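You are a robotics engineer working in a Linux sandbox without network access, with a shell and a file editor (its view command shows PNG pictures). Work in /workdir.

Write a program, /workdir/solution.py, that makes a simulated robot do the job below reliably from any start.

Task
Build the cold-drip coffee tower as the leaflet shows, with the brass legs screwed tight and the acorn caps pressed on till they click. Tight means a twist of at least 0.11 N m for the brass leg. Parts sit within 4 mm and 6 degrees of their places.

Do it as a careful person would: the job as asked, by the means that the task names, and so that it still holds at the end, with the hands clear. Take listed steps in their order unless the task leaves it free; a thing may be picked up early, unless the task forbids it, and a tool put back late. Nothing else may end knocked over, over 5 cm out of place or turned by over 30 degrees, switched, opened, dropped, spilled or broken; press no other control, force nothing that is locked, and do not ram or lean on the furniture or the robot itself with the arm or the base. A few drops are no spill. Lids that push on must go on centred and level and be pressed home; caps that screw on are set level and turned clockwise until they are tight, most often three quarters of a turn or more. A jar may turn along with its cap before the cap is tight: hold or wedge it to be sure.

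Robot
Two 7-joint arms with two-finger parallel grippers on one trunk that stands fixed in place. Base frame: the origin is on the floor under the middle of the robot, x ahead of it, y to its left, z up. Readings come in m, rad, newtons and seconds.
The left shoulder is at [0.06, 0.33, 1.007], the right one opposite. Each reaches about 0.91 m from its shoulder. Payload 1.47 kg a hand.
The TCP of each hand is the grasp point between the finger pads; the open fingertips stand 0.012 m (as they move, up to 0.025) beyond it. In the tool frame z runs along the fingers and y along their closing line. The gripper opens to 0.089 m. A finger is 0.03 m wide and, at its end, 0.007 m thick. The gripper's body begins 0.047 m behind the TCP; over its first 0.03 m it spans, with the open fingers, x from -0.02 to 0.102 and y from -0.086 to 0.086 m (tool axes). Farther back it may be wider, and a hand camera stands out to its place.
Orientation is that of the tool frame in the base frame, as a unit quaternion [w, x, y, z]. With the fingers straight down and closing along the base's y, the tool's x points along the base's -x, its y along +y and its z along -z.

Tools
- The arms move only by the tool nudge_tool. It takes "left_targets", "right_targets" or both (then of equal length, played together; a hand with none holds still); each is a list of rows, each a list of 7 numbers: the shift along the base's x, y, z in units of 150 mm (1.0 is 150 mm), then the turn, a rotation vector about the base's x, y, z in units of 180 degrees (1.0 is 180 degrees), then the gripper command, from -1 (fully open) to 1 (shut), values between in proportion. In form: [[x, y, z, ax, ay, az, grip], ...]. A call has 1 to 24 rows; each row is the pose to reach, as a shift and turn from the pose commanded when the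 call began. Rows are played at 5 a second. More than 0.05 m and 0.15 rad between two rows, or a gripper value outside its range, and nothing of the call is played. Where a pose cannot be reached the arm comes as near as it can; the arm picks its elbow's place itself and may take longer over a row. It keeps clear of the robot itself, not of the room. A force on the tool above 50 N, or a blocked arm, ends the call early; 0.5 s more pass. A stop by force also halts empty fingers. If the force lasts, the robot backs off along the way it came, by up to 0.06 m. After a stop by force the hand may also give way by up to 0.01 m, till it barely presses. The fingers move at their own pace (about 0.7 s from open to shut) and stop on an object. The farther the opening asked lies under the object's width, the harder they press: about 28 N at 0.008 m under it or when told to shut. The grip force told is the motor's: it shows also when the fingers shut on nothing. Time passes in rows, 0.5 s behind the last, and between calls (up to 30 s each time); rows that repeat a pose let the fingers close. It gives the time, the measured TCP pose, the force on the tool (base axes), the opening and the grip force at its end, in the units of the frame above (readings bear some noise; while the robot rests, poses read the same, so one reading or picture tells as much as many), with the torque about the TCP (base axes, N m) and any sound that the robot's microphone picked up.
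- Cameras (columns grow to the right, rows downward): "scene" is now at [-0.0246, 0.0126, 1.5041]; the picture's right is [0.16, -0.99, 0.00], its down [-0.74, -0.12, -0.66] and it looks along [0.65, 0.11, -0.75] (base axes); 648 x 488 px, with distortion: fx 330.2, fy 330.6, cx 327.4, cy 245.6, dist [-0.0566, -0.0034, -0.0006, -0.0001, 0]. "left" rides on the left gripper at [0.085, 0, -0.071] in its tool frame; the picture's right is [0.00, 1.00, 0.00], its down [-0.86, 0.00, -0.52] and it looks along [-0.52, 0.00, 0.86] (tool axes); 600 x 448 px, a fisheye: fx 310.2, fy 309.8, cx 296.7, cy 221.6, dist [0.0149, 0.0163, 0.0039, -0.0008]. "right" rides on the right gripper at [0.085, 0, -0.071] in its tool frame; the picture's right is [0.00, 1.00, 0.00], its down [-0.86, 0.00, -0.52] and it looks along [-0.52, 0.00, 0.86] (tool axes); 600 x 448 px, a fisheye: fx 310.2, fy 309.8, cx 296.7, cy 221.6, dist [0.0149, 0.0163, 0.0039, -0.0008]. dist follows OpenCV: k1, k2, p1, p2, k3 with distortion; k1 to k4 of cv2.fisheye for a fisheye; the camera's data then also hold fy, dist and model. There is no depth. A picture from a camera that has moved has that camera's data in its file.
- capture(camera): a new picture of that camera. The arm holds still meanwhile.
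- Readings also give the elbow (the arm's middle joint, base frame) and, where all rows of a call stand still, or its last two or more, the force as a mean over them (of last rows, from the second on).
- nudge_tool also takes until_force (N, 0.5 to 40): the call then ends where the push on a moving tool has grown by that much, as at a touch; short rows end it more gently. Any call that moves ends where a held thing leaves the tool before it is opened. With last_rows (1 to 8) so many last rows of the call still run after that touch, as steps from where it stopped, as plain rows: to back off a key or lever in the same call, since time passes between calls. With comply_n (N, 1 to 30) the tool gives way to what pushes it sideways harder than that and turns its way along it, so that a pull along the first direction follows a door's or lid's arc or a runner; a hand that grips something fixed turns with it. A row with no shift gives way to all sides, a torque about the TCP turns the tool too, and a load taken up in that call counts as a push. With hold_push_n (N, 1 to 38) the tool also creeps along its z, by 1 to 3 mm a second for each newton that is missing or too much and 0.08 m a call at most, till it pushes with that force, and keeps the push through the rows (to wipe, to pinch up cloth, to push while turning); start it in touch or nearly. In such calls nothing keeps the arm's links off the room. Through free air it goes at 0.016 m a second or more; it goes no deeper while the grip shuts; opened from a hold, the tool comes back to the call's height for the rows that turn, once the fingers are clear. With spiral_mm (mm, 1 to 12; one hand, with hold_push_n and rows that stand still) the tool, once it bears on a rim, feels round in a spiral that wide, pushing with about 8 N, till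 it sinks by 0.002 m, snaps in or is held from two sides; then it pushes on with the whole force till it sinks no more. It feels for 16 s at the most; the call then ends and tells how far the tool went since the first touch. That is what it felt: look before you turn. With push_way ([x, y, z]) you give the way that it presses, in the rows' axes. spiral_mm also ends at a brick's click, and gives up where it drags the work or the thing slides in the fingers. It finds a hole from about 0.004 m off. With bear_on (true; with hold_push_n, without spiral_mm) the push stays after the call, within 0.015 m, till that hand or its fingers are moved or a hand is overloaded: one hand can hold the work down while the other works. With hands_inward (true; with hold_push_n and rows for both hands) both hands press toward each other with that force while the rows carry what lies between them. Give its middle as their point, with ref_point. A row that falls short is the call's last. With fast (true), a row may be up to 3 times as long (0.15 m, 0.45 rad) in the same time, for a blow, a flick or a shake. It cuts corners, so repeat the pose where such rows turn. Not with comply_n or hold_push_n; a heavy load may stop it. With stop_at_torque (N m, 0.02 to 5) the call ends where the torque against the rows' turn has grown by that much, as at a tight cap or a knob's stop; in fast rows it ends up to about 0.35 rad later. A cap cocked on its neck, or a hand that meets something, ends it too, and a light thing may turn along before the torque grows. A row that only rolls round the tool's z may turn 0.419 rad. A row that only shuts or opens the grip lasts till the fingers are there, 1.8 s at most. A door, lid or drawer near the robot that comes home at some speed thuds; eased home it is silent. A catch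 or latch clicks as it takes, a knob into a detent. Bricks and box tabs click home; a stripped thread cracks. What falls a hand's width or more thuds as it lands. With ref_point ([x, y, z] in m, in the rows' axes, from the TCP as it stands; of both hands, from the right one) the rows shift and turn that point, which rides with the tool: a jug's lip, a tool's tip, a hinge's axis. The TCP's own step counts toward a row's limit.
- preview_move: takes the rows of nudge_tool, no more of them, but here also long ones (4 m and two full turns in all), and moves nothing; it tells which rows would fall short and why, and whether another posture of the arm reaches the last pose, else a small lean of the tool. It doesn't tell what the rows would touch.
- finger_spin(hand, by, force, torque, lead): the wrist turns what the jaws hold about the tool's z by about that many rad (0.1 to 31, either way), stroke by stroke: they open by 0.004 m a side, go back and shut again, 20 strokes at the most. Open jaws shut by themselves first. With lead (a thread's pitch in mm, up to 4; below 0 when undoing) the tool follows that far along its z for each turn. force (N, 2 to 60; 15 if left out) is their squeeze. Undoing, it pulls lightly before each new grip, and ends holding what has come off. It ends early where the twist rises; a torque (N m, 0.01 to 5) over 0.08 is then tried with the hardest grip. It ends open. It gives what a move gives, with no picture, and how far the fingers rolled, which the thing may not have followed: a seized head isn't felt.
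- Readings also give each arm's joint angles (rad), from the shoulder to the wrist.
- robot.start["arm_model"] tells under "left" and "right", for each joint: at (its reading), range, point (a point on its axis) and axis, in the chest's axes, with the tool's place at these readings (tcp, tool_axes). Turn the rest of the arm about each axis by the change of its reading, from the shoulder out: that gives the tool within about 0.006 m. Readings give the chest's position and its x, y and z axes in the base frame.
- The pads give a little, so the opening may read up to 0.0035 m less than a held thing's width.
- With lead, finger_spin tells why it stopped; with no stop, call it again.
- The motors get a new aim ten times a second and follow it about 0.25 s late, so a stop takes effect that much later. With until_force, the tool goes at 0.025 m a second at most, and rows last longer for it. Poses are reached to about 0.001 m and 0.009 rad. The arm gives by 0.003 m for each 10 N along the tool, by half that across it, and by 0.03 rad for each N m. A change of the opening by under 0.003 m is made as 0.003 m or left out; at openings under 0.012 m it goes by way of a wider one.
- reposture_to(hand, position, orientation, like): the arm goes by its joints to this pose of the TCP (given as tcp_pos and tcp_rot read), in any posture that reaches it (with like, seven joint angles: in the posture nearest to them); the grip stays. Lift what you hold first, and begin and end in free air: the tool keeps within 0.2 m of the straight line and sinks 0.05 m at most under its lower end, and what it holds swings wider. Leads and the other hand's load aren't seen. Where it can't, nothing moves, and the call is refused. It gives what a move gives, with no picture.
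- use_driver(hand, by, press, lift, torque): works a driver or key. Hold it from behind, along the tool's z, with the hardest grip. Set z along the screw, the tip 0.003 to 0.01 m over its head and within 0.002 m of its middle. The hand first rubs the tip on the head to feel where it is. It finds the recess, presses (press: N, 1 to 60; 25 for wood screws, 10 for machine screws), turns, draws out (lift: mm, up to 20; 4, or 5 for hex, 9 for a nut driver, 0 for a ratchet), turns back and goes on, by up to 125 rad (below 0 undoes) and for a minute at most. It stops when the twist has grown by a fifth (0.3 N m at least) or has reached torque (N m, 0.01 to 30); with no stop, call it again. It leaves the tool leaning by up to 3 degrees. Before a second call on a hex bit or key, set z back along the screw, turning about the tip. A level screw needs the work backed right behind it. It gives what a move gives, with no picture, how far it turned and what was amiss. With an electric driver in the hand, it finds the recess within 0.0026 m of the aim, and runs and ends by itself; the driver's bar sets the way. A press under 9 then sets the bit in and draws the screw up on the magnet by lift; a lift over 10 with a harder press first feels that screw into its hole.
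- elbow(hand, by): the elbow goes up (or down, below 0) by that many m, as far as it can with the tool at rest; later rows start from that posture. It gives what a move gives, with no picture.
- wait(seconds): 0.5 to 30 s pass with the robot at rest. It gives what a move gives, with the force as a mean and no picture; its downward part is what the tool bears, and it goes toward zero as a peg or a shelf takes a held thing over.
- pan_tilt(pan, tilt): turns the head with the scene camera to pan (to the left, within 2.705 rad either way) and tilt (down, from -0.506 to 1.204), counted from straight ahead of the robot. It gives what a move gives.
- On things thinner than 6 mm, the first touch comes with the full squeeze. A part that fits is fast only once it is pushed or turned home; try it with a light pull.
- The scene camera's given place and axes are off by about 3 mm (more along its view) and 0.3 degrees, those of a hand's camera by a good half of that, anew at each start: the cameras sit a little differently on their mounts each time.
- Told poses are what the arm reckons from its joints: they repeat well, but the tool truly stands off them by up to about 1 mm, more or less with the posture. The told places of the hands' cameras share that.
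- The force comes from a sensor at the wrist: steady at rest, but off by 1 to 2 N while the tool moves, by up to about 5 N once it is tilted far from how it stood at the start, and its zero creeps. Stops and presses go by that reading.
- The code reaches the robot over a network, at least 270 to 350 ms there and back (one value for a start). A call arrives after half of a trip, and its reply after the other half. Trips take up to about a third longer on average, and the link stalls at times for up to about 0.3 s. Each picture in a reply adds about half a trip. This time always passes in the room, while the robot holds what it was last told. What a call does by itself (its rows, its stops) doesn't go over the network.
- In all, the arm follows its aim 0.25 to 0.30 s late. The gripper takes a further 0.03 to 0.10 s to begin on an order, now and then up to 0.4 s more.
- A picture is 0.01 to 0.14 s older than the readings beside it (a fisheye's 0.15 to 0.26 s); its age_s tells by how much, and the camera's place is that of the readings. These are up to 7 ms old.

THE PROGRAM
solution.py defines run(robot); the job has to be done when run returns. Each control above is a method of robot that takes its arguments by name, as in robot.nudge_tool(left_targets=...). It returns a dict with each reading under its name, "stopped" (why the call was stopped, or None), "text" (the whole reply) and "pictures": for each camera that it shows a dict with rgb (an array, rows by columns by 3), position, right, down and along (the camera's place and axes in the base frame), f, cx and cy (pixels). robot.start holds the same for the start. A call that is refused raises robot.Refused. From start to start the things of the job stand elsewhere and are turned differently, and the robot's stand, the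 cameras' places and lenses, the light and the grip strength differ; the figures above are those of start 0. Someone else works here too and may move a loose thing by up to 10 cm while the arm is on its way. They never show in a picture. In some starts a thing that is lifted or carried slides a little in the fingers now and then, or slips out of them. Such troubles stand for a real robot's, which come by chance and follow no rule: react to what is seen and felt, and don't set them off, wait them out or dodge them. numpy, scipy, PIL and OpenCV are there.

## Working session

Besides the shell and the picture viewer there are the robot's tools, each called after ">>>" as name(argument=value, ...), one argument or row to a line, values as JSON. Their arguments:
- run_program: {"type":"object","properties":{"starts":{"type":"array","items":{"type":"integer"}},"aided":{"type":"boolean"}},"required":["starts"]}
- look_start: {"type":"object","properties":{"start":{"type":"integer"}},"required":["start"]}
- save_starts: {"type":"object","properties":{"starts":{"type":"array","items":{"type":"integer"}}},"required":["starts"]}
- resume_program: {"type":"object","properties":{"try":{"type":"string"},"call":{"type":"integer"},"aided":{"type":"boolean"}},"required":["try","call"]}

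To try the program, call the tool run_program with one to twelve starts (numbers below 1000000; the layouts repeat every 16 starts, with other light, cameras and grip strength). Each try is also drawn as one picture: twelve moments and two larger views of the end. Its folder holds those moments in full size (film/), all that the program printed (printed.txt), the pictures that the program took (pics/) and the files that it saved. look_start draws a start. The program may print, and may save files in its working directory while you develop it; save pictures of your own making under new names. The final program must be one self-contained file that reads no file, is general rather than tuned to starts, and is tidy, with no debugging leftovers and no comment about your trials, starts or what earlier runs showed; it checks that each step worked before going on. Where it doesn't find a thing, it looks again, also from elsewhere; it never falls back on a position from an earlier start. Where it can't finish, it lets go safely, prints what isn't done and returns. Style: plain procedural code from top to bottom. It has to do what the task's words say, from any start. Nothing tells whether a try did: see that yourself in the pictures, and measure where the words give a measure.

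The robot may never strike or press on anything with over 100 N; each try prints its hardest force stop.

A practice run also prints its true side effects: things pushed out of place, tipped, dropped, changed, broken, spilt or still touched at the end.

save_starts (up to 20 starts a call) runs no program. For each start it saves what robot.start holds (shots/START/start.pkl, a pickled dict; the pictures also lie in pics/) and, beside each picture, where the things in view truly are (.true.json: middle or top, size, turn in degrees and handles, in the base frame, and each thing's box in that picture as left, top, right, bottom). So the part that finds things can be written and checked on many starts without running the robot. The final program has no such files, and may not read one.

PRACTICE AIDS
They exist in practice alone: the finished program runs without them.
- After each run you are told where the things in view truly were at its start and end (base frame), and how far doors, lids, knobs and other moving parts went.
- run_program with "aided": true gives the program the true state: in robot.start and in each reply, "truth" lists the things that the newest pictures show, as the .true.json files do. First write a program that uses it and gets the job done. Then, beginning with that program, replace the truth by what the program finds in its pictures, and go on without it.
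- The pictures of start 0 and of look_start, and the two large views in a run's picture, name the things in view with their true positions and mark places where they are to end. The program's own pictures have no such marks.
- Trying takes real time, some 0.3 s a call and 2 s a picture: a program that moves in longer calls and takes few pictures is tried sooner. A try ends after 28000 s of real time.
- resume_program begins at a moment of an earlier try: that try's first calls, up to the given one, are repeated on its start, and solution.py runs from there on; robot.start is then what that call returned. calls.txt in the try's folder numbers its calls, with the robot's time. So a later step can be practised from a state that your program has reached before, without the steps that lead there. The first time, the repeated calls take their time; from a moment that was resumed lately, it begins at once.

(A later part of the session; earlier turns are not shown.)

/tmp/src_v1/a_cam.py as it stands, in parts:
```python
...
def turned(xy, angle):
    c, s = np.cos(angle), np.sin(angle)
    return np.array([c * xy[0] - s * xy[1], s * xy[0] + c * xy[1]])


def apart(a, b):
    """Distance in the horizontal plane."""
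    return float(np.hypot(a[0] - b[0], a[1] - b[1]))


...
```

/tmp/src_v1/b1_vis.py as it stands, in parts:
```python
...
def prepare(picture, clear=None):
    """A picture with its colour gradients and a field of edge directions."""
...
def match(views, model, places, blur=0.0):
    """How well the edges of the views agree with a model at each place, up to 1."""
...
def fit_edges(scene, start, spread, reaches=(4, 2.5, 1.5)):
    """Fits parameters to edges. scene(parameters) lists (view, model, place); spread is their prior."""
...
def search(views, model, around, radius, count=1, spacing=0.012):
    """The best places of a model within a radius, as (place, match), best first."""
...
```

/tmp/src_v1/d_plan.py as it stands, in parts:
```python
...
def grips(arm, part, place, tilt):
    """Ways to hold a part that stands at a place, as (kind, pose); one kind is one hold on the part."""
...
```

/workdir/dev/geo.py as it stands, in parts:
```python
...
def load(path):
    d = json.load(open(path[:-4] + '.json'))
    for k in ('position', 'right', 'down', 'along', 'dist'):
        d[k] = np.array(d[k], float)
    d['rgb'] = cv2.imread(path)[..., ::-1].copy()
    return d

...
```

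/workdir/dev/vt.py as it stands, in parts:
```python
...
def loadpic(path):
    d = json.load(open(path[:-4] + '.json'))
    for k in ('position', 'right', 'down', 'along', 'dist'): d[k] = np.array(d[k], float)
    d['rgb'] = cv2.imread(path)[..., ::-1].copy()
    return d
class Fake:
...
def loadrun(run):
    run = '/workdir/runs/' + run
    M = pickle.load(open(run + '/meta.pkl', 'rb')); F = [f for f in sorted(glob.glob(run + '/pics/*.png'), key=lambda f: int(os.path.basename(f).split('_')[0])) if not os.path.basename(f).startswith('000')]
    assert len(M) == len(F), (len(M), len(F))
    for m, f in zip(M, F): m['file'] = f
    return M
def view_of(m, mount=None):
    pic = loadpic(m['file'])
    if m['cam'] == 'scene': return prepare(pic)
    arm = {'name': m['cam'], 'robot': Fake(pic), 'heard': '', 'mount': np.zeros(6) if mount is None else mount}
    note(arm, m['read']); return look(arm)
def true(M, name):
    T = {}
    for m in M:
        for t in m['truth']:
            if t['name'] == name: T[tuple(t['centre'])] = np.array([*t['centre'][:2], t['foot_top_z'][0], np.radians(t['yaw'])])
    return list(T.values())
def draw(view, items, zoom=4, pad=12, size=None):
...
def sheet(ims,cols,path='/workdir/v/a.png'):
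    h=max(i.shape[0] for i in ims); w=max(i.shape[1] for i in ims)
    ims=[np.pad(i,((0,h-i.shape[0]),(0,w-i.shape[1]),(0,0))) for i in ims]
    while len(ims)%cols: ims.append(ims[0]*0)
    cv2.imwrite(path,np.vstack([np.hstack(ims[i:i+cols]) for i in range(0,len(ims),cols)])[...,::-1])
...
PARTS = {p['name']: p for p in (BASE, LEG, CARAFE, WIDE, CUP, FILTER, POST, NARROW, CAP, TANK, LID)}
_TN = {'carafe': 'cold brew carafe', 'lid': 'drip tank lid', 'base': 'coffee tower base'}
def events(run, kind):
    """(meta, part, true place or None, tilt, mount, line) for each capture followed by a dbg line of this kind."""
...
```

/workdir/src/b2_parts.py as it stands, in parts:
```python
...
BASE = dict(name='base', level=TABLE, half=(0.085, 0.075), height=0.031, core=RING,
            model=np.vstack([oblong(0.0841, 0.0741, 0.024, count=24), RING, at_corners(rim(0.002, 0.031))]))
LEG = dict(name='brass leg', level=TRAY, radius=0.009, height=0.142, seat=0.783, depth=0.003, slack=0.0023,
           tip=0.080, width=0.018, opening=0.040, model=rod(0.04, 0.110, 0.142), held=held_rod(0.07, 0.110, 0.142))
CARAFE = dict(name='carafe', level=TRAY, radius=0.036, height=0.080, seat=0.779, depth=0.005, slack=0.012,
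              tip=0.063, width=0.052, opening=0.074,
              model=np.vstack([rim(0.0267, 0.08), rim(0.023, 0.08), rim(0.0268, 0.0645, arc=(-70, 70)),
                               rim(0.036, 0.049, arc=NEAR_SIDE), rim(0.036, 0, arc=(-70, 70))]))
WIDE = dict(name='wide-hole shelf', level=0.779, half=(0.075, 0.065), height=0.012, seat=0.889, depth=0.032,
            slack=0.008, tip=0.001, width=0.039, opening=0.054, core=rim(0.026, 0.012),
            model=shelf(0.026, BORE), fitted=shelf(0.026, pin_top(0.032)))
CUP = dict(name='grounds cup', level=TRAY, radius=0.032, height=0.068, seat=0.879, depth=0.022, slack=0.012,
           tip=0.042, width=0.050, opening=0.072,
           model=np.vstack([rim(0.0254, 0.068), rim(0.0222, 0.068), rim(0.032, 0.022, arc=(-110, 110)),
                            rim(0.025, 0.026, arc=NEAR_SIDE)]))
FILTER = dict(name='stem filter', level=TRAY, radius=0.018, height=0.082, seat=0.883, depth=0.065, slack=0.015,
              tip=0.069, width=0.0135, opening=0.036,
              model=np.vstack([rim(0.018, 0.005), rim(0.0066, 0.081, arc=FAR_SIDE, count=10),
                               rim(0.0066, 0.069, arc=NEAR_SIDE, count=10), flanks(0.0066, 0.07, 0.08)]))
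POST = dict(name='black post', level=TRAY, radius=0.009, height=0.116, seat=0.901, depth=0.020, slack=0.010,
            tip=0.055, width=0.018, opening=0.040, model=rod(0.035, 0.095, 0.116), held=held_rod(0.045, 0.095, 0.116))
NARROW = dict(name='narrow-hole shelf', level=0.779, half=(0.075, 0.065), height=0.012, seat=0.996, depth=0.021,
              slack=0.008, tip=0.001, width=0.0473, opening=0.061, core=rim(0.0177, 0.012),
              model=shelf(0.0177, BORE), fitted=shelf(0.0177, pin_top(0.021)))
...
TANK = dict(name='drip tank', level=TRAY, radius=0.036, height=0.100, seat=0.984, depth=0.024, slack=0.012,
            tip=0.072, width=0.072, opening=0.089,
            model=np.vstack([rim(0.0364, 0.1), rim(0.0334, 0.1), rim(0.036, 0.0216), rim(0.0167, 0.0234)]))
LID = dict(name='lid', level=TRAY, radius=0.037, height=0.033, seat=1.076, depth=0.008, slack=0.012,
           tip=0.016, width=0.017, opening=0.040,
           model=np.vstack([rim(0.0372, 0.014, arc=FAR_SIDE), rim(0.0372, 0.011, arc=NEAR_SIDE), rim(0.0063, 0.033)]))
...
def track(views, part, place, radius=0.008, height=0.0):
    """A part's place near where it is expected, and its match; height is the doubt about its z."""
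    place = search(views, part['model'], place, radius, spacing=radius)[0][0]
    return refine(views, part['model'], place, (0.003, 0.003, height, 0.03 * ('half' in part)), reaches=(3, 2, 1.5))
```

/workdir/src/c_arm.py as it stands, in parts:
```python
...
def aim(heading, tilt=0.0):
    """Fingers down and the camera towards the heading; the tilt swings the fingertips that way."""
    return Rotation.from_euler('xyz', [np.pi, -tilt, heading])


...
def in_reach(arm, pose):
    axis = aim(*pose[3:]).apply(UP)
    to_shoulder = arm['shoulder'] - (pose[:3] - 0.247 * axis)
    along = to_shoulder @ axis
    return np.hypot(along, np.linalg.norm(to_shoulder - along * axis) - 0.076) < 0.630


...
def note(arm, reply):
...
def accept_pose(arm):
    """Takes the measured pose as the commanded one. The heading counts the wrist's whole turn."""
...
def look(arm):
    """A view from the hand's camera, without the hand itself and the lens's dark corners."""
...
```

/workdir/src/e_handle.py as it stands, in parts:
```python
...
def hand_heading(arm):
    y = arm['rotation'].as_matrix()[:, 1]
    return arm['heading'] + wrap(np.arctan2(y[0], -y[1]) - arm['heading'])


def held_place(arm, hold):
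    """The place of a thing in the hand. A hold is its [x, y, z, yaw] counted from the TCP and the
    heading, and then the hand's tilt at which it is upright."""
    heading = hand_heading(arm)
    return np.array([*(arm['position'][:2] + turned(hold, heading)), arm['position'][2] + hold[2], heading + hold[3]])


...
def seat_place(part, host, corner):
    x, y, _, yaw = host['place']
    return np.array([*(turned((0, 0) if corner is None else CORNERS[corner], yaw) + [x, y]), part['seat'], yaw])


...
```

View /workdir/v/a.png

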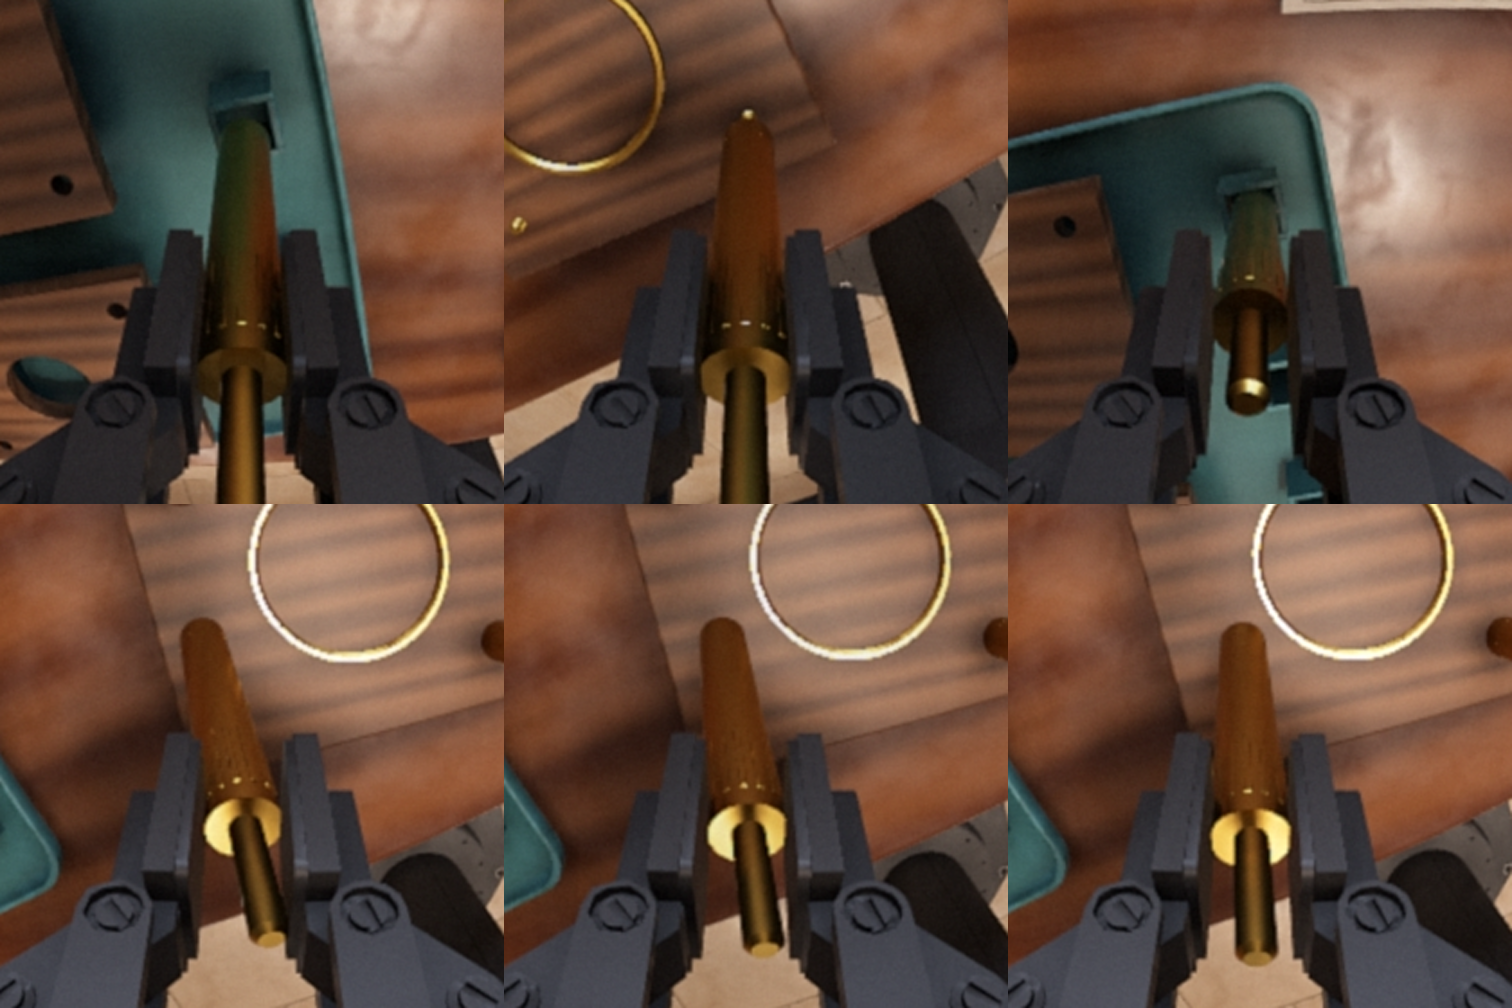

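```bash
cd /workdir && cat > dev/hv.py <<'EOF'
exec(open('/workdir/dev/vt.py').read())
def holds(run):
    """(arm, part, true place, tilt, first) for each hold check, with the hold that the grasp gave."""
    M = loadrun(run); byn = {m['n']: m for m in M}
    S = list(pickle.load(open(f'/workdir/runs/{run}/saves.pkl', 'rb')).values())[-1]
    out, m, hold, first = [], None, None, True
    def tr(m, name):
        tcp = np.array(m['read'][m['cam'] + '_tcp_pos'])
        T = [t for t in m['truth'] if t['name'] == _TN.get(name, name)]
        t = min(T, key=lambda t: np.linalg.norm(t['centre'] - tcp)) if T else None
        if not t or apart(t['centre'], tcp) > 0.12: return None, None
        return np.array([*t['centre'][:2], t['foot_top_z'][0], np.radians(t['yaw'])]), t['tilt']
    def mk(m):
        name = m['cam']; side = 1 if name == 'left' else -1
        arm = {'name': name, 'robot': Fake(loadpic(m['file'])), 'heard': '', 'mount': S['arms'][name == 'right']['mount'], 'side': side, 'shoulder': np.array([0.06, 0.33 * side, 1.007])}
        note(arm, m['read']); accept_pose(arm); return arm
    for l in open(f'/workdir/runs/{run}/log.txt'):
        if ' capture ' in l: m = byn[int(l.split()[0])]
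        elif l.strip().startswith('> sighted '):
            name = l.strip()[10:].split(' [')[0]; ms = m
        elif l.strip().startswith('> hold '):
            name = l.strip()[7:].split(' [')[0]; part = PARTS[name]
            first = ms is not None
            if first:
                a = mk(ms); P, _ = tr(ms, name)
                if P is None: hold = None; continue
                heading, offset = hand_heading(a), P[:3] - a['position']
                hold = np.array([*turned(offset, -heading), part['level'] - a['position'][2], P[3] - heading, a['tilt']])
                if 'half' not in part: hold[:2] = 0
                ms = None
            if hold is None: continue
            arm = mk(m); arm.update(hold=hold.copy(), held={'part': part})
            out.append((arm, part, *tr(m, name), first, m))
    return out
def TRUTH(*a): return ''
EOF
cat > /tmp/t2.py <<'EOF'
exec(open('/workdir/dev/hv.py').read())
import collections
R = collections.defaultdict(list)
runs = [os.path.basename(r) for r in sorted(glob.glob('/workdir/runs/019*') + glob.glob('/workdir/runs/020*'))]
for run in runs:
    for arm, part, T, tilt, first, m in holds(run):
        thing, view = arm['held'], look(arm)
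        model, turn = part.get('held', part['model']), 0.01 * ('half' in part)
        def scene(hold):
            level = aim(hand_heading(arm), hold[4]) * arm['rotation'].inv()
            position = arm['position'] + level.apply(view['position'] - arm['position'])
            return [({**view, 'position': position, 'axes': level.apply(view['axes'])}, model, held_place(arm, hold))]
        def merit(hold):
            (levelled, _, place), = scene(hold)
            return match([levelled], model, place)[0]
        kept = fit_edges(scene, arm['hold'], (0.0005, 0.0007, 0.0005, turn, 0.003))
        x, z = np.meshgrid(np.arange(-0.008, 0.0081, 0.0007), np.arange(-0.035, 0.005, 0.0007))
        slides = np.stack([x.ravel(), 0*x.ravel(), z.ravel(), 0*x.ravel(), 0*x.ravel()], 1)
        hs = kept + slides
        scores = match([scene(kept)[0][0]], model, [held_place(arm, h) for h in hs], blur=1.0)
        slid = hs[np.argmax(scores - 25 * abs(slides[:, 0]) - 3 * abs(slides[:, 2]))]
        slid = fit_edges(scene, slid, (0.001, 0.0007, 0.001, turn, 0.015))
        tz = None if T is None else (T[2] - held_place(arm, arm['hold'])[2]) * 1000
        tx = None if T is None else turned(T[:2] - held_place(arm, arm['hold'])[:2], -arm['heading'])[0] * 1000
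        mk, ms = merit(kept), merit(slid)
        d = (slid - arm['hold']) * 1000
        if (tz is not None and abs(tz) > 2) or (abs(d[2]) > 3 and ms > mk) or mk < 0.36:
            print(run, part['name'], 'first' if first else 'seat', 'kept %.2f slid %.2f' % (mk, ms), np.round(d, 1), 'true', tx and round(tx, 1), tz and round(tz, 1), tilt)
        else: R[part['name']].append(mk)
for k, v in R.items(): print(k, len(v), np.round(np.percentile(v, [0, 10, 50, 100]), 2))
EOF
time python3 /tmp/t2.py
```

```text
019_start16 brass leg seat kept 0.31 slid 0.62 [ 0.9 -0.5  2.4  0.  -3. ] true 0.4 1.3 1
019_start16 carafe seat kept 0.61 slid 0.78 [1.4 0.8 3.8 0.  4.4] true 1.4 2.9 0
019_start16 black post first kept 0.23 slid 0.25 [-0.4  0.1  0.   0.  10.6] true 2.0 -0.1 0
019_start16 black post first kept 0.29 slid 0.31 [-0.1  0.2  0.3  0.  -7.5] true 1.7 0.2 0
019_start16 black post first kept 0.31 slid 0.31 [-0.4 -0.1  0.7  0.  -3. ] true 0.6 -0.2 0
019_start16 black post first kept 0.34 slid 0.34 [-0.1 -0.   0.5  0.   3.5] true 1.4 0.0 0
019_start16 drip tank seat kept 0.66 slid 0.70 [1.3 0.3 3.1 0.  3.8] true 2.3 -0.1 0
019_start17 brass leg first kept 0.35 slid 0.37 [-0.2  0.8 -0.4  0.   6.4] true 0.4 0.1 1
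019_start17 brass leg first kept 0.31 slid 0.33 [-0.7  0.7  0.5  0.  10.4] true 0.8 0.8 0
019_start17 carafe seat kept 0.19 slid 0.50 [ -0.5   1.3 -10.1   0.  -15. ] true 0.7 -8.3 2
019_start17 carafe seat kept 0.35 slid 0.78 [  1.7  -0.3  -6.    0.  -22.9] true 0.5 -8.4 2
019_start17 carafe seat kept 0.34 slid 0.78 [  1.2   0.1  -5.5   0.  -33.2] true 0.4 -8.0 2
019_start17 carafe seat kept 0.35 slid 0.80 [  1.6   0.1  -4.9   0.  -17.8] true 0.4 -6.9 2
019_start18 black post first kept 0.31 slid 0.34 [-0.3 -1.3 -0.5  0.   9.5] true 1.5 0.0 0
019_start18 black post first kept 0.29 slid 0.31 [-0.8 -0.9 -0.6  0.  -0.8] true 1.0 0.3 0
019_start18 black post first kept 0.28 slid 0.34 [-0.9 -1.  -1.   0.   2.7] true 1.1 0.0 0
019_start20 black post first kept 0.13 slid 0.12 [-0.7  1.2  0.2  0.   7.8] true -0.6 0.6 1
019_start20 black post seat kept 0.21 slid 0.27 [ 0.1 -0.   2.3  0.  -6.9] true -0.8 0.6 1
019_start21 brass leg first kept 0.34 slid 0.40 [-0.8 -1.1 -0.4  0.  -5.7] true -0.4 0.0 1
019_start21 black post first kept 0.16 slid 0.22 [ 0.2 -0.2 -9.1  0.  -7.8] true 1.5 0.3 1
019_start21 black post seat kept 0.32 slid 0.33 [-0.2 -0.4 -0.3  0.  -0.9] true 1.8 0.0 0
019_start21 black post first kept 0.10 slid 0.13 [ 0.2  0.2  1.5  0.  -5.9] true 0.4 -0.1 0
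019_start21 black post first kept 0.24 slid 0.23 [ 0.3 -0.9  0.6  0.  -4.4] true 0.6 0.1 1
019_start21 black post first kept 0.30 slid 0.29 [-0.1 -0.9  0.1  0.  -2.6] true 0.9 0.0 0
019_start22 brass leg first kept 0.23 slid 0.36 [-0.8 -2.3 -0.4  0.   7.5] true 0.3 -0.2 1
019_start22 brass leg seat kept 0.33 slid 0.57 [  1.1  -1.5   2.2   0.  -11.4] true -0.0 0.3 0
019_start22 black post first kept 0.27 slid 0.26 [-0.7 -0.9  0.3  0.   3.9] true -0.6 -0.1 1
019_start22 black post first kept 0.24 slid 0.25 [-0.5 -1.1  0.2  0.   0.7] true 0.8 -0.1 1
019_start22 black post first kept 0.24 slid 0.27 [-1.  -1.2  0.5  0.   7. ] true 0.5 0.0 0
019_start22 black post first kept 0.13 slid 0.26 [-0.3 -1.   1.   0.  -6.8] true 1.3 0.0 1
019_start22 drip tank seat kept 0.60 slid 0.62 [-2.1 -0.9 -2.1  0.  -1.2] true -2.0 -5.8 1
019_start23 brass leg first kept 0.35 slid 0.38 [ 0.2 -0.6  0.5  0.  11.9] true 0.5 0.3 1
019_start23 brass leg first kept 0.32 slid 0.34 [ 0.3 -0.4  0.4  0.  -5.4] true 0.9 0.1 0
019_start23 black post first kept 0.31 slid 0.32 [-0.6 -0.8 -0.1  0.   1.5] true 0.9 0.0 0
019_start23 black post first kept 0.25 slid 0.28 [-0.6 -0.5 -0.3  0.   8.4] true 0.9 -0.1 0
019_start23 black post first kept 0.30 slid 0.30 [ 0.2 -0.4  0.3  0.  -1.9] true 0.8 0.0 0
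019_start23 black post first kept 0.33 slid 0.34 [-0.4 -0.4  0.1  0.   1. ] true 0.9 0.0 1
020_start17 brass leg first kept 0.29 slid 0.51 [ -0.3   1.1 -18.3   0.    4.6] true 0.3 -18.6 1
020_start17 brass leg seat kept -0.02 slid 0.17 [  0.4  -0.8 -13.8   0.    5.4] true 11.4 -18.2 19
020_start17 brass leg seat kept 0.12 slid 0.23 [ -0.2  -0.3 -12.2   0.    6.3] true 10.0 -15.9 18
020_start17 brass leg seat kept 0.15 slid 0.39 [  0.1   0.2  -7.3   0.  -10.9] true 9.1 -14.2 16
020_start20 black post seat kept 0.18 slid 0.30 [ 0.4 -1.7 -0.6  0.   5.4] true -0.7 -0.2 0
020_start20 black post seat kept 0.31 slid 0.43 [-1.1 -2.2  0.4  0.  -3.3] true -0.9 0.7 1
brass leg 106 [0.36 0.4  0.58 0.79]
carafe 24 [0.38 0.53 0.59 0.81]
wide-hole shelf 24 [0.62 0.68 0.78 0.88]
grounds cup 24 [0.67 0.69 0.81 0.87]
stem filter 24 [0.37 0.48 0.67 0.88]
black post 54 [0.38 0.41 0.51 0.68]
narrow-hole shelf 19 [0.51 0.62 0.8  0.85]
drip tank 17 [0.5  0.52 0.71 0.78]
lid 21 [0.58 0.62 0.72 0.83]
real	0m33.495s
user	0m30.625s
sys	0m2.891s
```

```bash
cd /workdir && cat > /tmp/t3.py <<'EOF'
exec(open('/workdir/dev/hv.py').read())
ims=[]
for run, idx in (('019_start21',(0,2)),('020_start20',(4,5,6,7)),('020_start24',(0,1))):
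    H=[h for h in holds(run) if h[1] is POST]
    for i in idx:
        arm, part, T, tilt, first, m = H[i]
        view=look(arm); hold=arm['hold']
        level = aim(hand_heading(arm), hold[4]) * arm['rotation'].inv()
        position = arm['position'] + level.apply(view['position'] - arm['position'])
        v={**view, 'position': position, 'axes': level.apply(view['axes'])}
        v['rgb']=(255*(v['rgb']/255.)**0.6).astype(np.uint8)
        print(run,i,hold,match([v],part['held'],held_place(arm,hold)), tilt)
        ims.append(draw(v,[(part['held'],held_place(arm,hold))],size=380,pad=25))
sheet(ims,4)
EOF
python3 /tmp/t3.py
```

```text
019_start21 0 [ 0.      0.     -0.083  -1.8517  0.2477] [0.1515] 1
019_start21 2 [ 0.      0.     -0.083  -1.8517  0.2477] [0.3061] 0
020_start20 4 [ 0.      0.     -0.0812 -1.8451  0.0993] [0.2118] 1
020_start20 5 [ 0.      0.     -0.0812 -1.8451  0.0993] [0.0775] 1
020_start20 6 [ 0.      0.     -0.0801 -1.8852  0.0027] [0.1361] 0
020_start20 7 [ 0.      0.     -0.0801 -1.8852  0.0027] [0.1848] 1
020_start24 0 [ 0.      0.     -0.0835 -1.7616  0.3536] [0.4542] 0
020_start24 1 [ 0.      0.     -0.0835 -1.7616  0.3536] [0.275] 0
```

View /workdir/v/a.png

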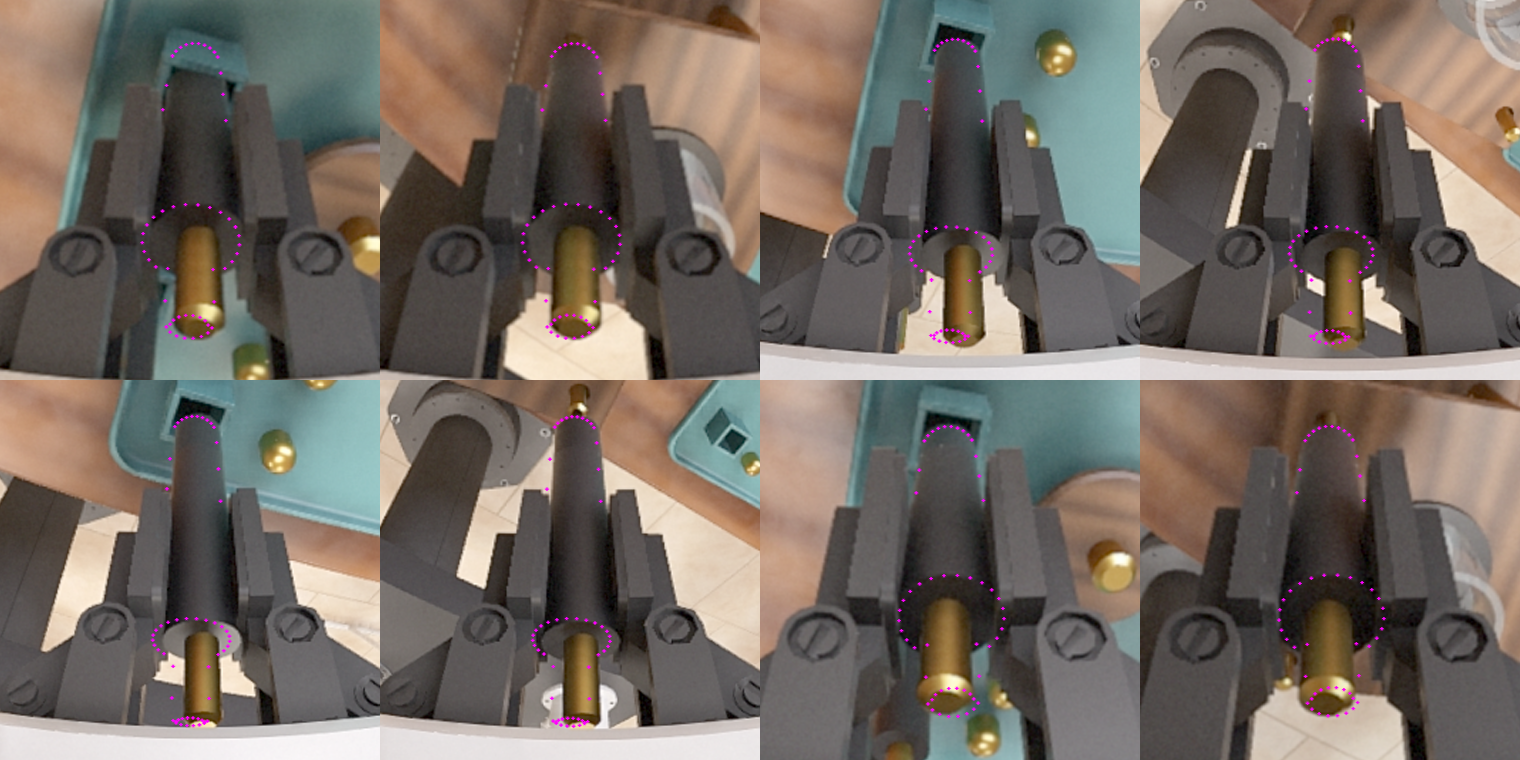

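```bash
cd /workdir && cat > /tmp/t4.py <<'EOF'
exec(open('/workdir/dev/hv.py').read())
import collections
R=collections.defaultdict(list)
for f in glob.glob('/workdir/runs/019*/log.txt')+glob.glob('/workdir/runs/020*/log.txt'):
    for l in open(f):
        m=re.search(r'> (sighted|seated|tower) (.*?) \[.*\] (\S+)',l)
        if m: R[m[1],m[2]].append(float(m[3]))
for k,v in sorted(R.items()): print(k,len(v),np.round(sorted(v)[:6],2),np.round(np.median(v),2))
ims=[]
for m, part, T, tilt, mount, l in [e for e in events('020_start29','sighted') if e[1] is POST][:4]:
    v=view_of(m,mount); v['rgb']=(255*(v['rgb']/255.)**0.6).astype(np.uint8)
    p,s=track([v],part,T); print(l,s)
    ims.append(draw(v,[(part['model'],p)],size=380,pad=25))
sheet(ims,4)
EOF
python3 /tmp/t4.py; grep -A8 "===== ost4" runs/020_start29/log.txt | cut -c1-200
```

```text
('seated', 'acorn cap') 28 [0.5  0.5  0.52 0.53 0.54 0.54] 0.59
('seated', 'black post') 28 [0.64 0.68 0.69 0.69 0.7  0.7 ] 0.73
('seated', 'brass leg') 43 [0.46 0.52 0.53 0.53 0.53 0.53] 0.61
('seated', 'carafe') 9 [0.8  0.8  0.82 0.85 0.85 0.85] 0.85
('seated', 'drip tank') 7 [0.62 0.65 0.68 0.68 0.69 0.7 ] 0.68
('seated', 'grounds cup') 9 [0.68 0.79 0.79 0.81 0.82 0.83] 0.82
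('seated', 'lid') 7 [0.54 0.61 0.64 0.65 0.66 0.67] 0.65
('seated', 'narrow-hole shelf') 7 [0.57 0.62 0.69 0.7  0.72 0.76] 0.7
('seated', 'stem filter') 9 [0.58 0.76 0.77 0.78 0.79 0.8 ] 0.79
('seated', 'wide-hole shelf') 9 [0.55 0.58 0.6  0.62 0.63 0.63] 0.63
('sighted', 'acorn cap') 58 [0.02 0.05 0.58 0.58 0.61 0.62] 0.76
('sighted', 'black post') 69 [0.32 0.32 0.33 0.33 0.34 0.42] 0.76
('sighted', 'brass leg') 110 [0.46 0.48 0.6  0.62 0.62 0.64] 0.78
('sighted', 'carafe') 20 [0.51 0.52 0.55 0.57 0.57 0.58] 0.68
('sighted', 'drip tank') 14 [0.48 0.54 0.59 0.62 0.71 0.71] 0.76
('sighted', 'grounds cup') 19 [0.13 0.67 0.68 0.72 0.73 0.73] 0.78
('sighted', 'lid') 18 [0.62 0.7  0.7  0.71 0.71 0.71] 0.73
('sighted', 'narrow-hole shelf') 14 [0.84 0.87 0.87 0.87 0.87 0.88] 0.88
('sighted', 'stem filter') 18 [0.69 0.7  0.77 0.81 0.83 0.84] 0.84
('sighted', 'wide-hole shelf') 18 [0.79 0.8  0.8  0.84 0.85 0.85] 0.86
('tower', 'base') 127 [0.46 0.47 0.48 0.48 0.49 0.54] 0.65
('tower', 'drip tank') 7 [0.56 0.57 0.57 0.61 0.61 0.61] 0.61
('tower', 'grounds cup') 9 [0.66 0.69 0.7  0.72 0.72 0.72] 0.72
('tower', 'narrow-hole shelf') 36 [0.39 0.43 0.49 0.5  0.5  0.5 ] 0.55
('tower', 'wide-hole shelf') 48 [0.16 0.16 0.17 0.42 0.42 0.43] 0.55
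> sighted black post [0.1 1.1 0.  0. ] 0.4812 TRUE-est -1.1 1.2 z0.0 tilt 0 0.4812013711724748
> sighted black post [-0.3 -0.9  0.   0. ] 0.3428 TRUE-est -0.8 2.1 z0.0 tilt 0 0.38414774418610326
> sighted black post [ 0.2 -0.1  0.   0. ] 0.4153 TRUE-est -1.0 1.1 z0.0 tilt 0 0.4154919441646811
> sighted black post [ 0.2 -0.3  0.   0. ] 0.4611 TRUE-est -1.0 1.2 z0.0 tilt 0 0.4613343281739268
     > ===== ost4 call 261
     > plan black post 1.509 take [0.766  0.0076 0.8442 0.4461 0.8   ] put [0.6398 0.2743 0.9842 0.8061 0.8   ] turns 0 0
 262  907.9 r 568.2 156.8 1000.9 F[0.4, -0.3, 0.5] Tz0.03 gap40.5 J6,7 [0.3, -0.8]   
 263 capture right #73
     > tower wide-hole shelf [ 0.8 -0.4  0.  -0.1] 0.4881 TRUE-est -1.8 0.4 z0.0 tilt 0 yaw 0.4
 264  910.8 r 623.0 255.9 984.4 F[0.2, -0.3, 0.1] Tz0.01 gap40.5 J6,7 [0.5, -0.5]   
 265 capture right #74
     > pin [-0.9 -0.9] 0.784
 266  915.4 r 766.3 8.1 925.5 F[0.3, -0.7, 0.5] Tz0.06 gap40.5 J6,7 [0.4, -0.8]   
```

View /workdir/v/a.png

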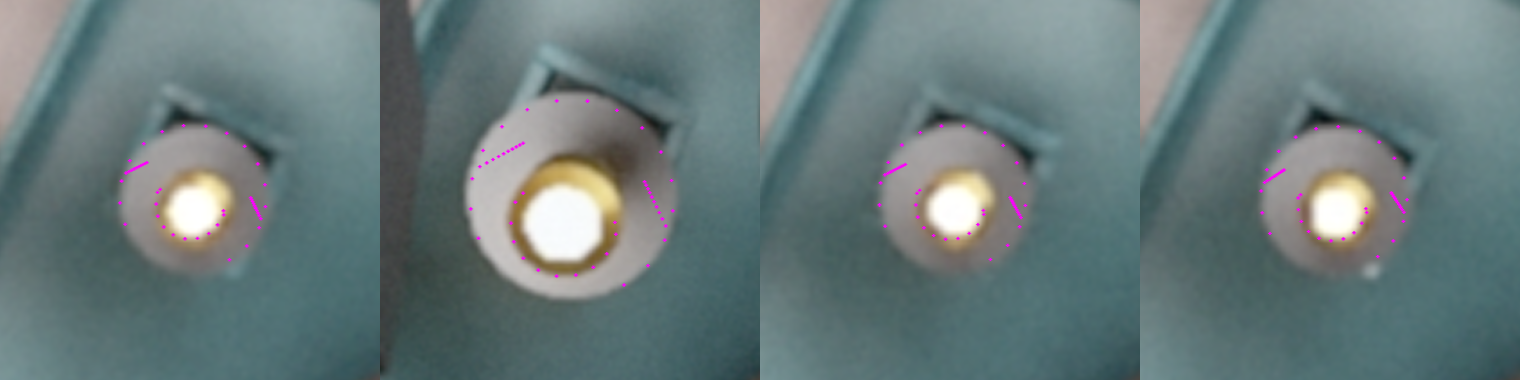

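```bash
cd /workdir && ls shots | head -30 | tr '\n' ' '; ls shots/0 shots/0/pics; python3 - <<'EOF'
import json
d=json.load(open('/workdir/shots/0/pics/000_scene.true.json'))
print(type(d), d if isinstance(d,dict) and 0 else '')
T=d if isinstance(d,list) else d.get('things')
for t in T[:3]: print(t)
print(sorted(set(t['name'] for t in T)), len(T))
EOF
sed -n 1,40p dev/geo.py
```

```text
0 1 10 11 12 13 14 15 2 3 4 5 6 7 8 9 shots/0:
pics
start.pkl

shots/0/pics:
000_left.json
000_left.png
000_left.true.json
000_right.json
000_right.png
000_right.true.json
000_scene.json
000_scene.png
000_scene.true.json
<class 'dict'> 
{'name': 'coffee tower base', 'centre': [0.63, 0.106, 0.77], 'size': [0.17, 0.15, 0.031], 'yaw': -114.0, 'tilt': 0, 'foot_top_z': [0.755, 0.786], 'box': [296, 216, 370, 274]}
{'name': 'wide-hole shelf', 'centre': [0.526, 0.47, 0.785], 'size': [0.15, 0.13, 0.012], 'yaw': -100.0, 'tilt': 0, 'foot_top_z': [0.779, 0.791], 'box': [167, 229, 237, 276]}
{'name': 'narrow-hole shelf', 'centre': [0.688, 0.442, 0.785], 'size': [0.15, 0.13, 0.012], 'yaw': -100.0, 'tilt': 0, 'foot_top_z': [0.779, 0.791], 'box': [200, 195, 251, 234]}
['black post', 'brass leg', 'coffee tower base', 'cold brew carafe', 'drip tank', 'drip tank lid', 'grounds cup', 'narrow-hole shelf', 'stem filter', 'wide-hole shelf'] 16
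import numpy as np, cv2, json, pickle
from scipy.spatial.transform import Rotation as Rot

def cam_axes(pic):
    return np.array([pic['right'], pic['down'], pic['along']], float)

def project(pic, pts):
    q = (np.asarray(pts, float) - pic['position']) @ cam_axes(pic).T
    z = q[..., 2]
    k = pic['dist']
    if pic['model'] == 'fisheye':
        r = np.hypot(q[..., 0], q[..., 1]) + 1e-12
        t = np.arctan2(r, z)
        t2 = t * t
        s = t * (1 + t2 * (k[0] + t2 * (k[1] + t2 * (k[2] + t2 * k[3])))) / r
        x, y = q[..., 0] * s, q[..., 1] * s
    else:
        a, b = q[..., 0] / z, q[..., 1] / z
        r2 = a * a + b * b
        s = 1 + r2 * (k[0] + r2 * (k[1] + r2 * k[4]))
        x = a * s + 2 * k[2] * a * b + k[3] * (r2 + 2 * a * a)
        y = b * s + k[2] * (r2 + 2 * b * b) + 2 * k[3] * a * b
    return np.stack([pic['f'] * x + pic['cx'], pic['fy'] * y + pic['cy']], -1)

def rays(pic, px):
    px = np.asarray(px, float).reshape(-1, 2)
    K = np.array([[pic['f'], 0, pic['cx']], [0, pic['fy'], pic['cy']], [0, 0, 1]])
    if pic['model'] == 'fisheye':
        n = cv2.fisheye.undistortPoints(px[None], K, np.array(pic['dist'], float)).reshape(-1, 2)
    else:
        n = cv2.undistortPoints(px[None], K, np.array(pic['dist'], float)).reshape(-1, 2)
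    d = np.c_[n, np.ones(len(n))] @ cam_axes(pic)
    return d / np.linalg.norm(d, axis=1, keepdims=True)

def on_plane(pic, px, z):
    d = rays(pic, px)
    p = np.asarray(pic['position'], float)
    return p + d * ((z - p[2]) / d[:, 2])[:, None]

def load(path):
```

```bash
cd /workdir && cat > /tmp/t5.py <<'EOF'
exec(open('/workdir/dev/hv.py').read())
arms=[{'name':n,'side':s,'shoulder':np.array([0.06,0.33*s,1.007])} for n,s in (('left',1),('right',-1))]
inv={v:k for k,v in _TN.items()}
COST=[]
def dbg(*a):
    if a[0]=='plan': COST.append(a[2])
for st in range(16):
    T=json.load(open(f'/workdir/shots/{st}/pics/000_scene.true.json'))['things']
    v=prepare(loadpic(f'/workdir/shots/{st}/pics/000_scene.png'))
    things=[{'part':PARTS[inv.get(t['name'],t['name'])],'place':np.array([*t['centre'][:2],t['foot_top_z'][0],np.radians(t['yaw'])]),'built':False} for t in T if inv.get(t['name'],t['name']) in PARTS]
    base=[t for t in things if t['part'] is BASE][0]
    legs=sorted([t['place'] for t in things if t['part'] is LEG],key=lambda p:p[0]); posts=sorted([t['place'] for t in things if t['part'] is POST],key=lambda p:p[0])
    b0=base['place'].copy()
    base['place'][:2]=(legs[0][:2]+posts[0][:2])/2+[0.06,0]
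    world={'things':things,'fixtures':[]}
    line=f"{st:2d} base {b0[:2].round(2)} -> {base['place'][:2].round(2)} "
    for part in (LEG,CARAFE,WIDE,CUP,FILTER,POST,NARROW,TANK,LID):
        out=[]
        for k,arm in enumerate(arms):
            own=arms[0] if part in (LEG,WIDE,NARROW) else arms[1]
            ts=[t for t in things if t['part'] is part]
            if not ts: continue
            worst=0
            for i in range(len(ts)):
                seat=seat_place(part,base,i if len(ts)>1 else None)
                ts2=sorted(ts,key=lambda t:apart(t['place'],own['shoulder']))
                for tilt in np.arange(0,1.0,0.05):
                    if any(in_reach(arm,p+[0,0,part['depth']+0.015,0,0]) for _,p in grips(arm,part,seat,tilt)) and any(in_reach(arm,p) for _,p in grips(arm,part,ts2[i]['place'],tilt)): break
                worst=max(worst,tilt)
            out.append('%.2f'%worst)
        line+=f" {part['name'][-6:]}:{'/'.join(out)}"
    print(line)
EOF
python3 /tmp/t5.py; for r in runs/019* runs/020*; do echo $r $(grep "> plan" $r/log.txt | sed 's/.*put \[\([^]]*\)\].*/\1/' | awk '{printf "%s ", $5}'); done
```

```text
 0 base [0.63 0.11] -> [0.52 0.1 ]  ss leg:0.00/0.95 carafe:0.40/0.00  shelf:0.00/0.95 ds cup:0.70/0.00 filter:0.30/0.00 k post:0.25/0.20  shelf:0.00/0.95 p tank:0.95/0.15 lid:0.40/0.20
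 1 base [0.72 0.06] -> [0.64 0.03]  ss leg:0.35/0.95 carafe:0.90/0.00  shelf:0.00/0.95 ds cup:0.95/0.10 filter:0.85/0.20 k post:0.95/0.40  shelf:0.00/0.95 p tank:0.95/0.30 lid:0.95/0.35
 2 base [0.7  0.14] -> [0.59 0.13]  ss leg:0.10/0.95 carafe:0.10/0.05  shelf:0.00/0.95 ds cup:0.45/0.15 filter:0.05/0.30 k post:0.45/0.45  shelf:0.00/0.95 p tank:0.95/0.40 lid:0.45/0.45
 3 base [0.66 0.08] -> [0.55 0.08]  ss leg:0.00/0.95 carafe:0.30/0.00  shelf:0.00/0.95 ds cup:0.65/0.00 filter:0.15/0.05 k post:0.35/0.25  shelf:0.00/0.95 p tank:0.95/0.15 lid:0.45/0.20
 4 base [0.7  0.07] -> [0.63 0.1 ]  ss leg:0.25/0.95 carafe:0.55/0.10  shelf:0.00/0.95 ds cup:0.95/0.20 filter:0.45/0.30 k post:0.95/0.55  shelf:0.00/0.95 p tank:0.95/0.40 lid:0.95/0.45
 5 base [0.63 0.11] -> [0.54 0.11]  ss leg:0.00/0.95 carafe:0.20/0.00  shelf:0.00/0.95 ds cup:0.50/0.00 filter:0.05/0.10 k post:0.25/0.25  shelf:0.00/0.95 p tank:0.95/0.20 lid:0.35/0.25
 6 base [0.66 0.  ] -> [ 0.53 -0.  ]  ss leg:0.00/0.65 carafe:0.70/0.00  shelf:0.00/0.95 ds cup:0.95/0.00 filter:0.45/0.00 k post:0.75/0.00  shelf:0.00/0.95 p tank:0.95/0.00 lid:0.95/0.00
 7 base [0.6 0.1] -> [0.55 0.1 ]  ss leg:0.00/0.95 carafe:0.20/0.00  shelf:0.00/0.95 ds cup:0.50/0.00 filter:0.10/0.10 k post:0.35/0.25  shelf:0.00/0.95 p tank:0.95/0.20 lid:0.40/0.25
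 8 base [0.71 0.08] -> [0.63 0.05]  ss leg:0.30/0.95 carafe:0.70/0.00  shelf:0.00/0.95 ds cup:0.95/0.10 filter:0.70/0.20 k post:0.95/0.40  shelf:0.00/0.95 p tank:0.95/0.35 lid:0.95/0.40
 9 base [0.6  0.11] -> [0.52 0.09]  ss leg:0.00/0.95 carafe:0.20/0.00  shelf:0.00/0.95 ds cup:0.55/0.00 filter:0.00/0.00 k post:0.35/0.20  shelf:0.00/0.95 p tank:0.95/0.10 lid:0.40/0.20
10 base [0.58 0.  ] -> [0.53 0.02]  ss leg:0.00/0.70 carafe:0.65/0.00  shelf:0.00/0.95 ds cup:0.95/0.00 filter:0.45/0.00 k post:0.60/0.00  shelf:0.00/0.95 p tank:0.95/0.00 lid:0.85/0.05
11 base [0.66 0.04] -> [0.59 0.05]  ss leg:0.10/0.95 carafe:0.65/0.00  shelf:0.00/0.95 ds cup:0.95/0.00 filter:0.50/0.10 k post:0.80/0.30  shelf:0.00/0.95 p tank:0.95/0.20 lid:0.95/0.25
12 base [ 0.63 -0.02] -> [0.54 0.01]  ss leg:0.00/0.80 carafe:0.50/0.00  shelf:0.00/0.95 ds cup:0.95/0.00 filter:0.35/0.00 k post:0.65/0.05  shelf:0.00/0.95 p tank:0.95/0.00 lid:0.80/0.05
13 base [0.65 0.2 ] -> [0.6 0.2]  ss leg:0.20/0.95 carafe:0.00/0.30  shelf:0.00/0.95 ds cup:0.30/0.35 filter:0.00/0.45 k post:0.35/0.70  shelf:0.00/0.95 p tank:0.80/0.55 lid:0.30/0.60
14 base [0.68 0.08] -> [0.53 0.08]  ss leg:0.00/0.95 carafe:0.30/0.00  shelf:0.00/0.95 ds cup:0.65/0.00 filter:0.15/0.00 k post:0.40/0.20  shelf:0.00/0.95 p tank:0.95/0.10 lid:0.45/0.15
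15 base [0.66 0.08] -> [0.55 0.1 ]  ss leg:0.00/0.95 carafe:0.15/0.00  shelf:0.00/0.95 ds cup:0.50/0.00 filter:0.05/0.10 k post:0.35/0.30  shelf:0.00/0.95 p tank:0.95/0.20 lid:0.40/0.25
runs/019_start16 0. 0. 0. 0. 0. 0. 0. 0. 0.15 0. 0. 0. 0. 0.2 0.2 0.1 0. 0. 0.05 0.15 0.15
runs/019_start17 0.1 0. 0.05 0.35 0.05
runs/019_start18 0. 0. 0. 0.1 0.15 0. 0.15 0.3 0.45 0.3 0.15 0. 0. 0.55 0.55 0.4 0.2 0.05 0.4 0.45
runs/019_start20 0. 0. 0. 0.25 0.1 0. 0.2 0.3 0.5
runs/019_start21 0. 0. 0. 0. 0.05 0. 0. 0.1 0.25 0.2 0. 0. 0. 0.35 0.25 0. 0. 0.2 0.25
runs/019_start22 0. 0. 0. 0. 0.05 0. 0. 0. 0. 0. 0. 0. 0. 0. 0. 0. 0. 0. 0. 0.
runs/019_start23 0. 0. 0. 0. 0.1 0. 0. 0.1 0.3 0.25 0. 0. 0. 0.35 0.3 0. 0. 0.25 0.3
runs/019_start29
runs/020_start17 0.1 0. 0.05 0.35
runs/020_start20 0. 0. 0. 0.25 0.1 0. 0.2 0.3 0.5 0.35 0.1 0. 0. 0.55 0.45 0.2 0.05 0.4 0.45
runs/020_start24 0.1 0. 0. 0.3 0.1 0. 0.1 0.2 0.35 0.35 0. 0. 0. 0.45 0.4 0.05 0. 0.3 0.35
runs/020_start29 0. 0. 0. 0.2 0.35 0. 0.4 0.4 0.5 0.8 0.8 0.8 0.8 0.8 0.8
```

```bash
cd /workdir && ls runs/020_start29/film; sed -n 13,29p runs/020_start29/log.txt | cut -c1-170; python3 - <<'EOF'
import cv2,glob,numpy as np
fs=sorted(glob.glob('/workdir/runs/020_start29/film/*.png'))
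ims=[cv2.imread(f) for f in (fs[0],fs[-1])]
print(ims[0].shape)
cv2.imwrite('/workdir/v/a.png',np.hstack(ims))
EOF
```

```text
00_0s.png
01_23s.png
02_45s.png
03_77s.png
04_103s.png
05_148s.png
06_230s.png
07_375s.png
08_510s.png
09_706s.png
10_828s.png
11_1024s.png
     > hunt base [(array([0.6506, 0.2031, 0.755 , 0.556 ]), 0.6998394973019673)]
     > ===== draw_base_near call 10
  11   27.4 l 650.3 203.0 899.9 F[-0.1, -0.1, -0.3] Tz0.0 gap0.0 J6,7 [1.1, -0.2]   
  12 capture left #3
     > tower base [-1.1  0.6  0.  -5.8] 0.7044 TRUE-est 2.5 0.3 z0.0 tilt 0 yaw 0.5
  13   30.0 l 634.4 204.6 824.7 F[-0.1, 0.2, -0.1] Tz0.0 gap0.0 J6,7 [0.9, -0.2]   
  14   31.4 l 634.6 204.8 815.1 F[-0.2, 0.1, 0.0] Tz0.0 gap0.0 J6,7 [0.9, -0.2] {'until_force': 4}  
  15 capture left #4
     > tower base [0.3 0.2 0.  1.5] 0.6828 TRUE-est 2.2 0.1 z0.0 tilt 0 yaw 0.4
  16   34.5 l 634.9 204.4 803.9 F[0.2, 0.1, 0.4] Tz0.0 gap0.0 J6,7 [0.9, -0.2] {'until_force': 3} row 9 (left hand): TOUCH 
  17   39.5 l 592.4 206.8 804.0 F[12.3, 0.1, 6.4] Tz0.03 gap0.0 J6,7 [0.8, -0.2] {'hold_push_n': 6}  
  18   40.5 l 592.5 206.7 803.9 F[3.8, 1.1, 10.6] Tz-0.05 gap0.0 J6,7 [0.8, -0.2]   
  19   42.3 l 587.6 206.5 825.4 F[0.0, 0.2, -0.4] Tz0.0 gap0.0 J6,7 [0.8, -0.1]   
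  20   44.4 l 588.9 206.3 891.3 F[-0.2, 0.1, -0.1] Tz0.0 gap0.0 J6,7 [1.0, -0.1]   
  21 capture left #5
     > tower base [ 11.2  -0.5   0.  -22.5] 0.6516 TRUE-est 2.8 -0.5 z0.0 tilt 0 yaw -0.2
     > ===== find_parts call 21
(400, 640, 3)
```

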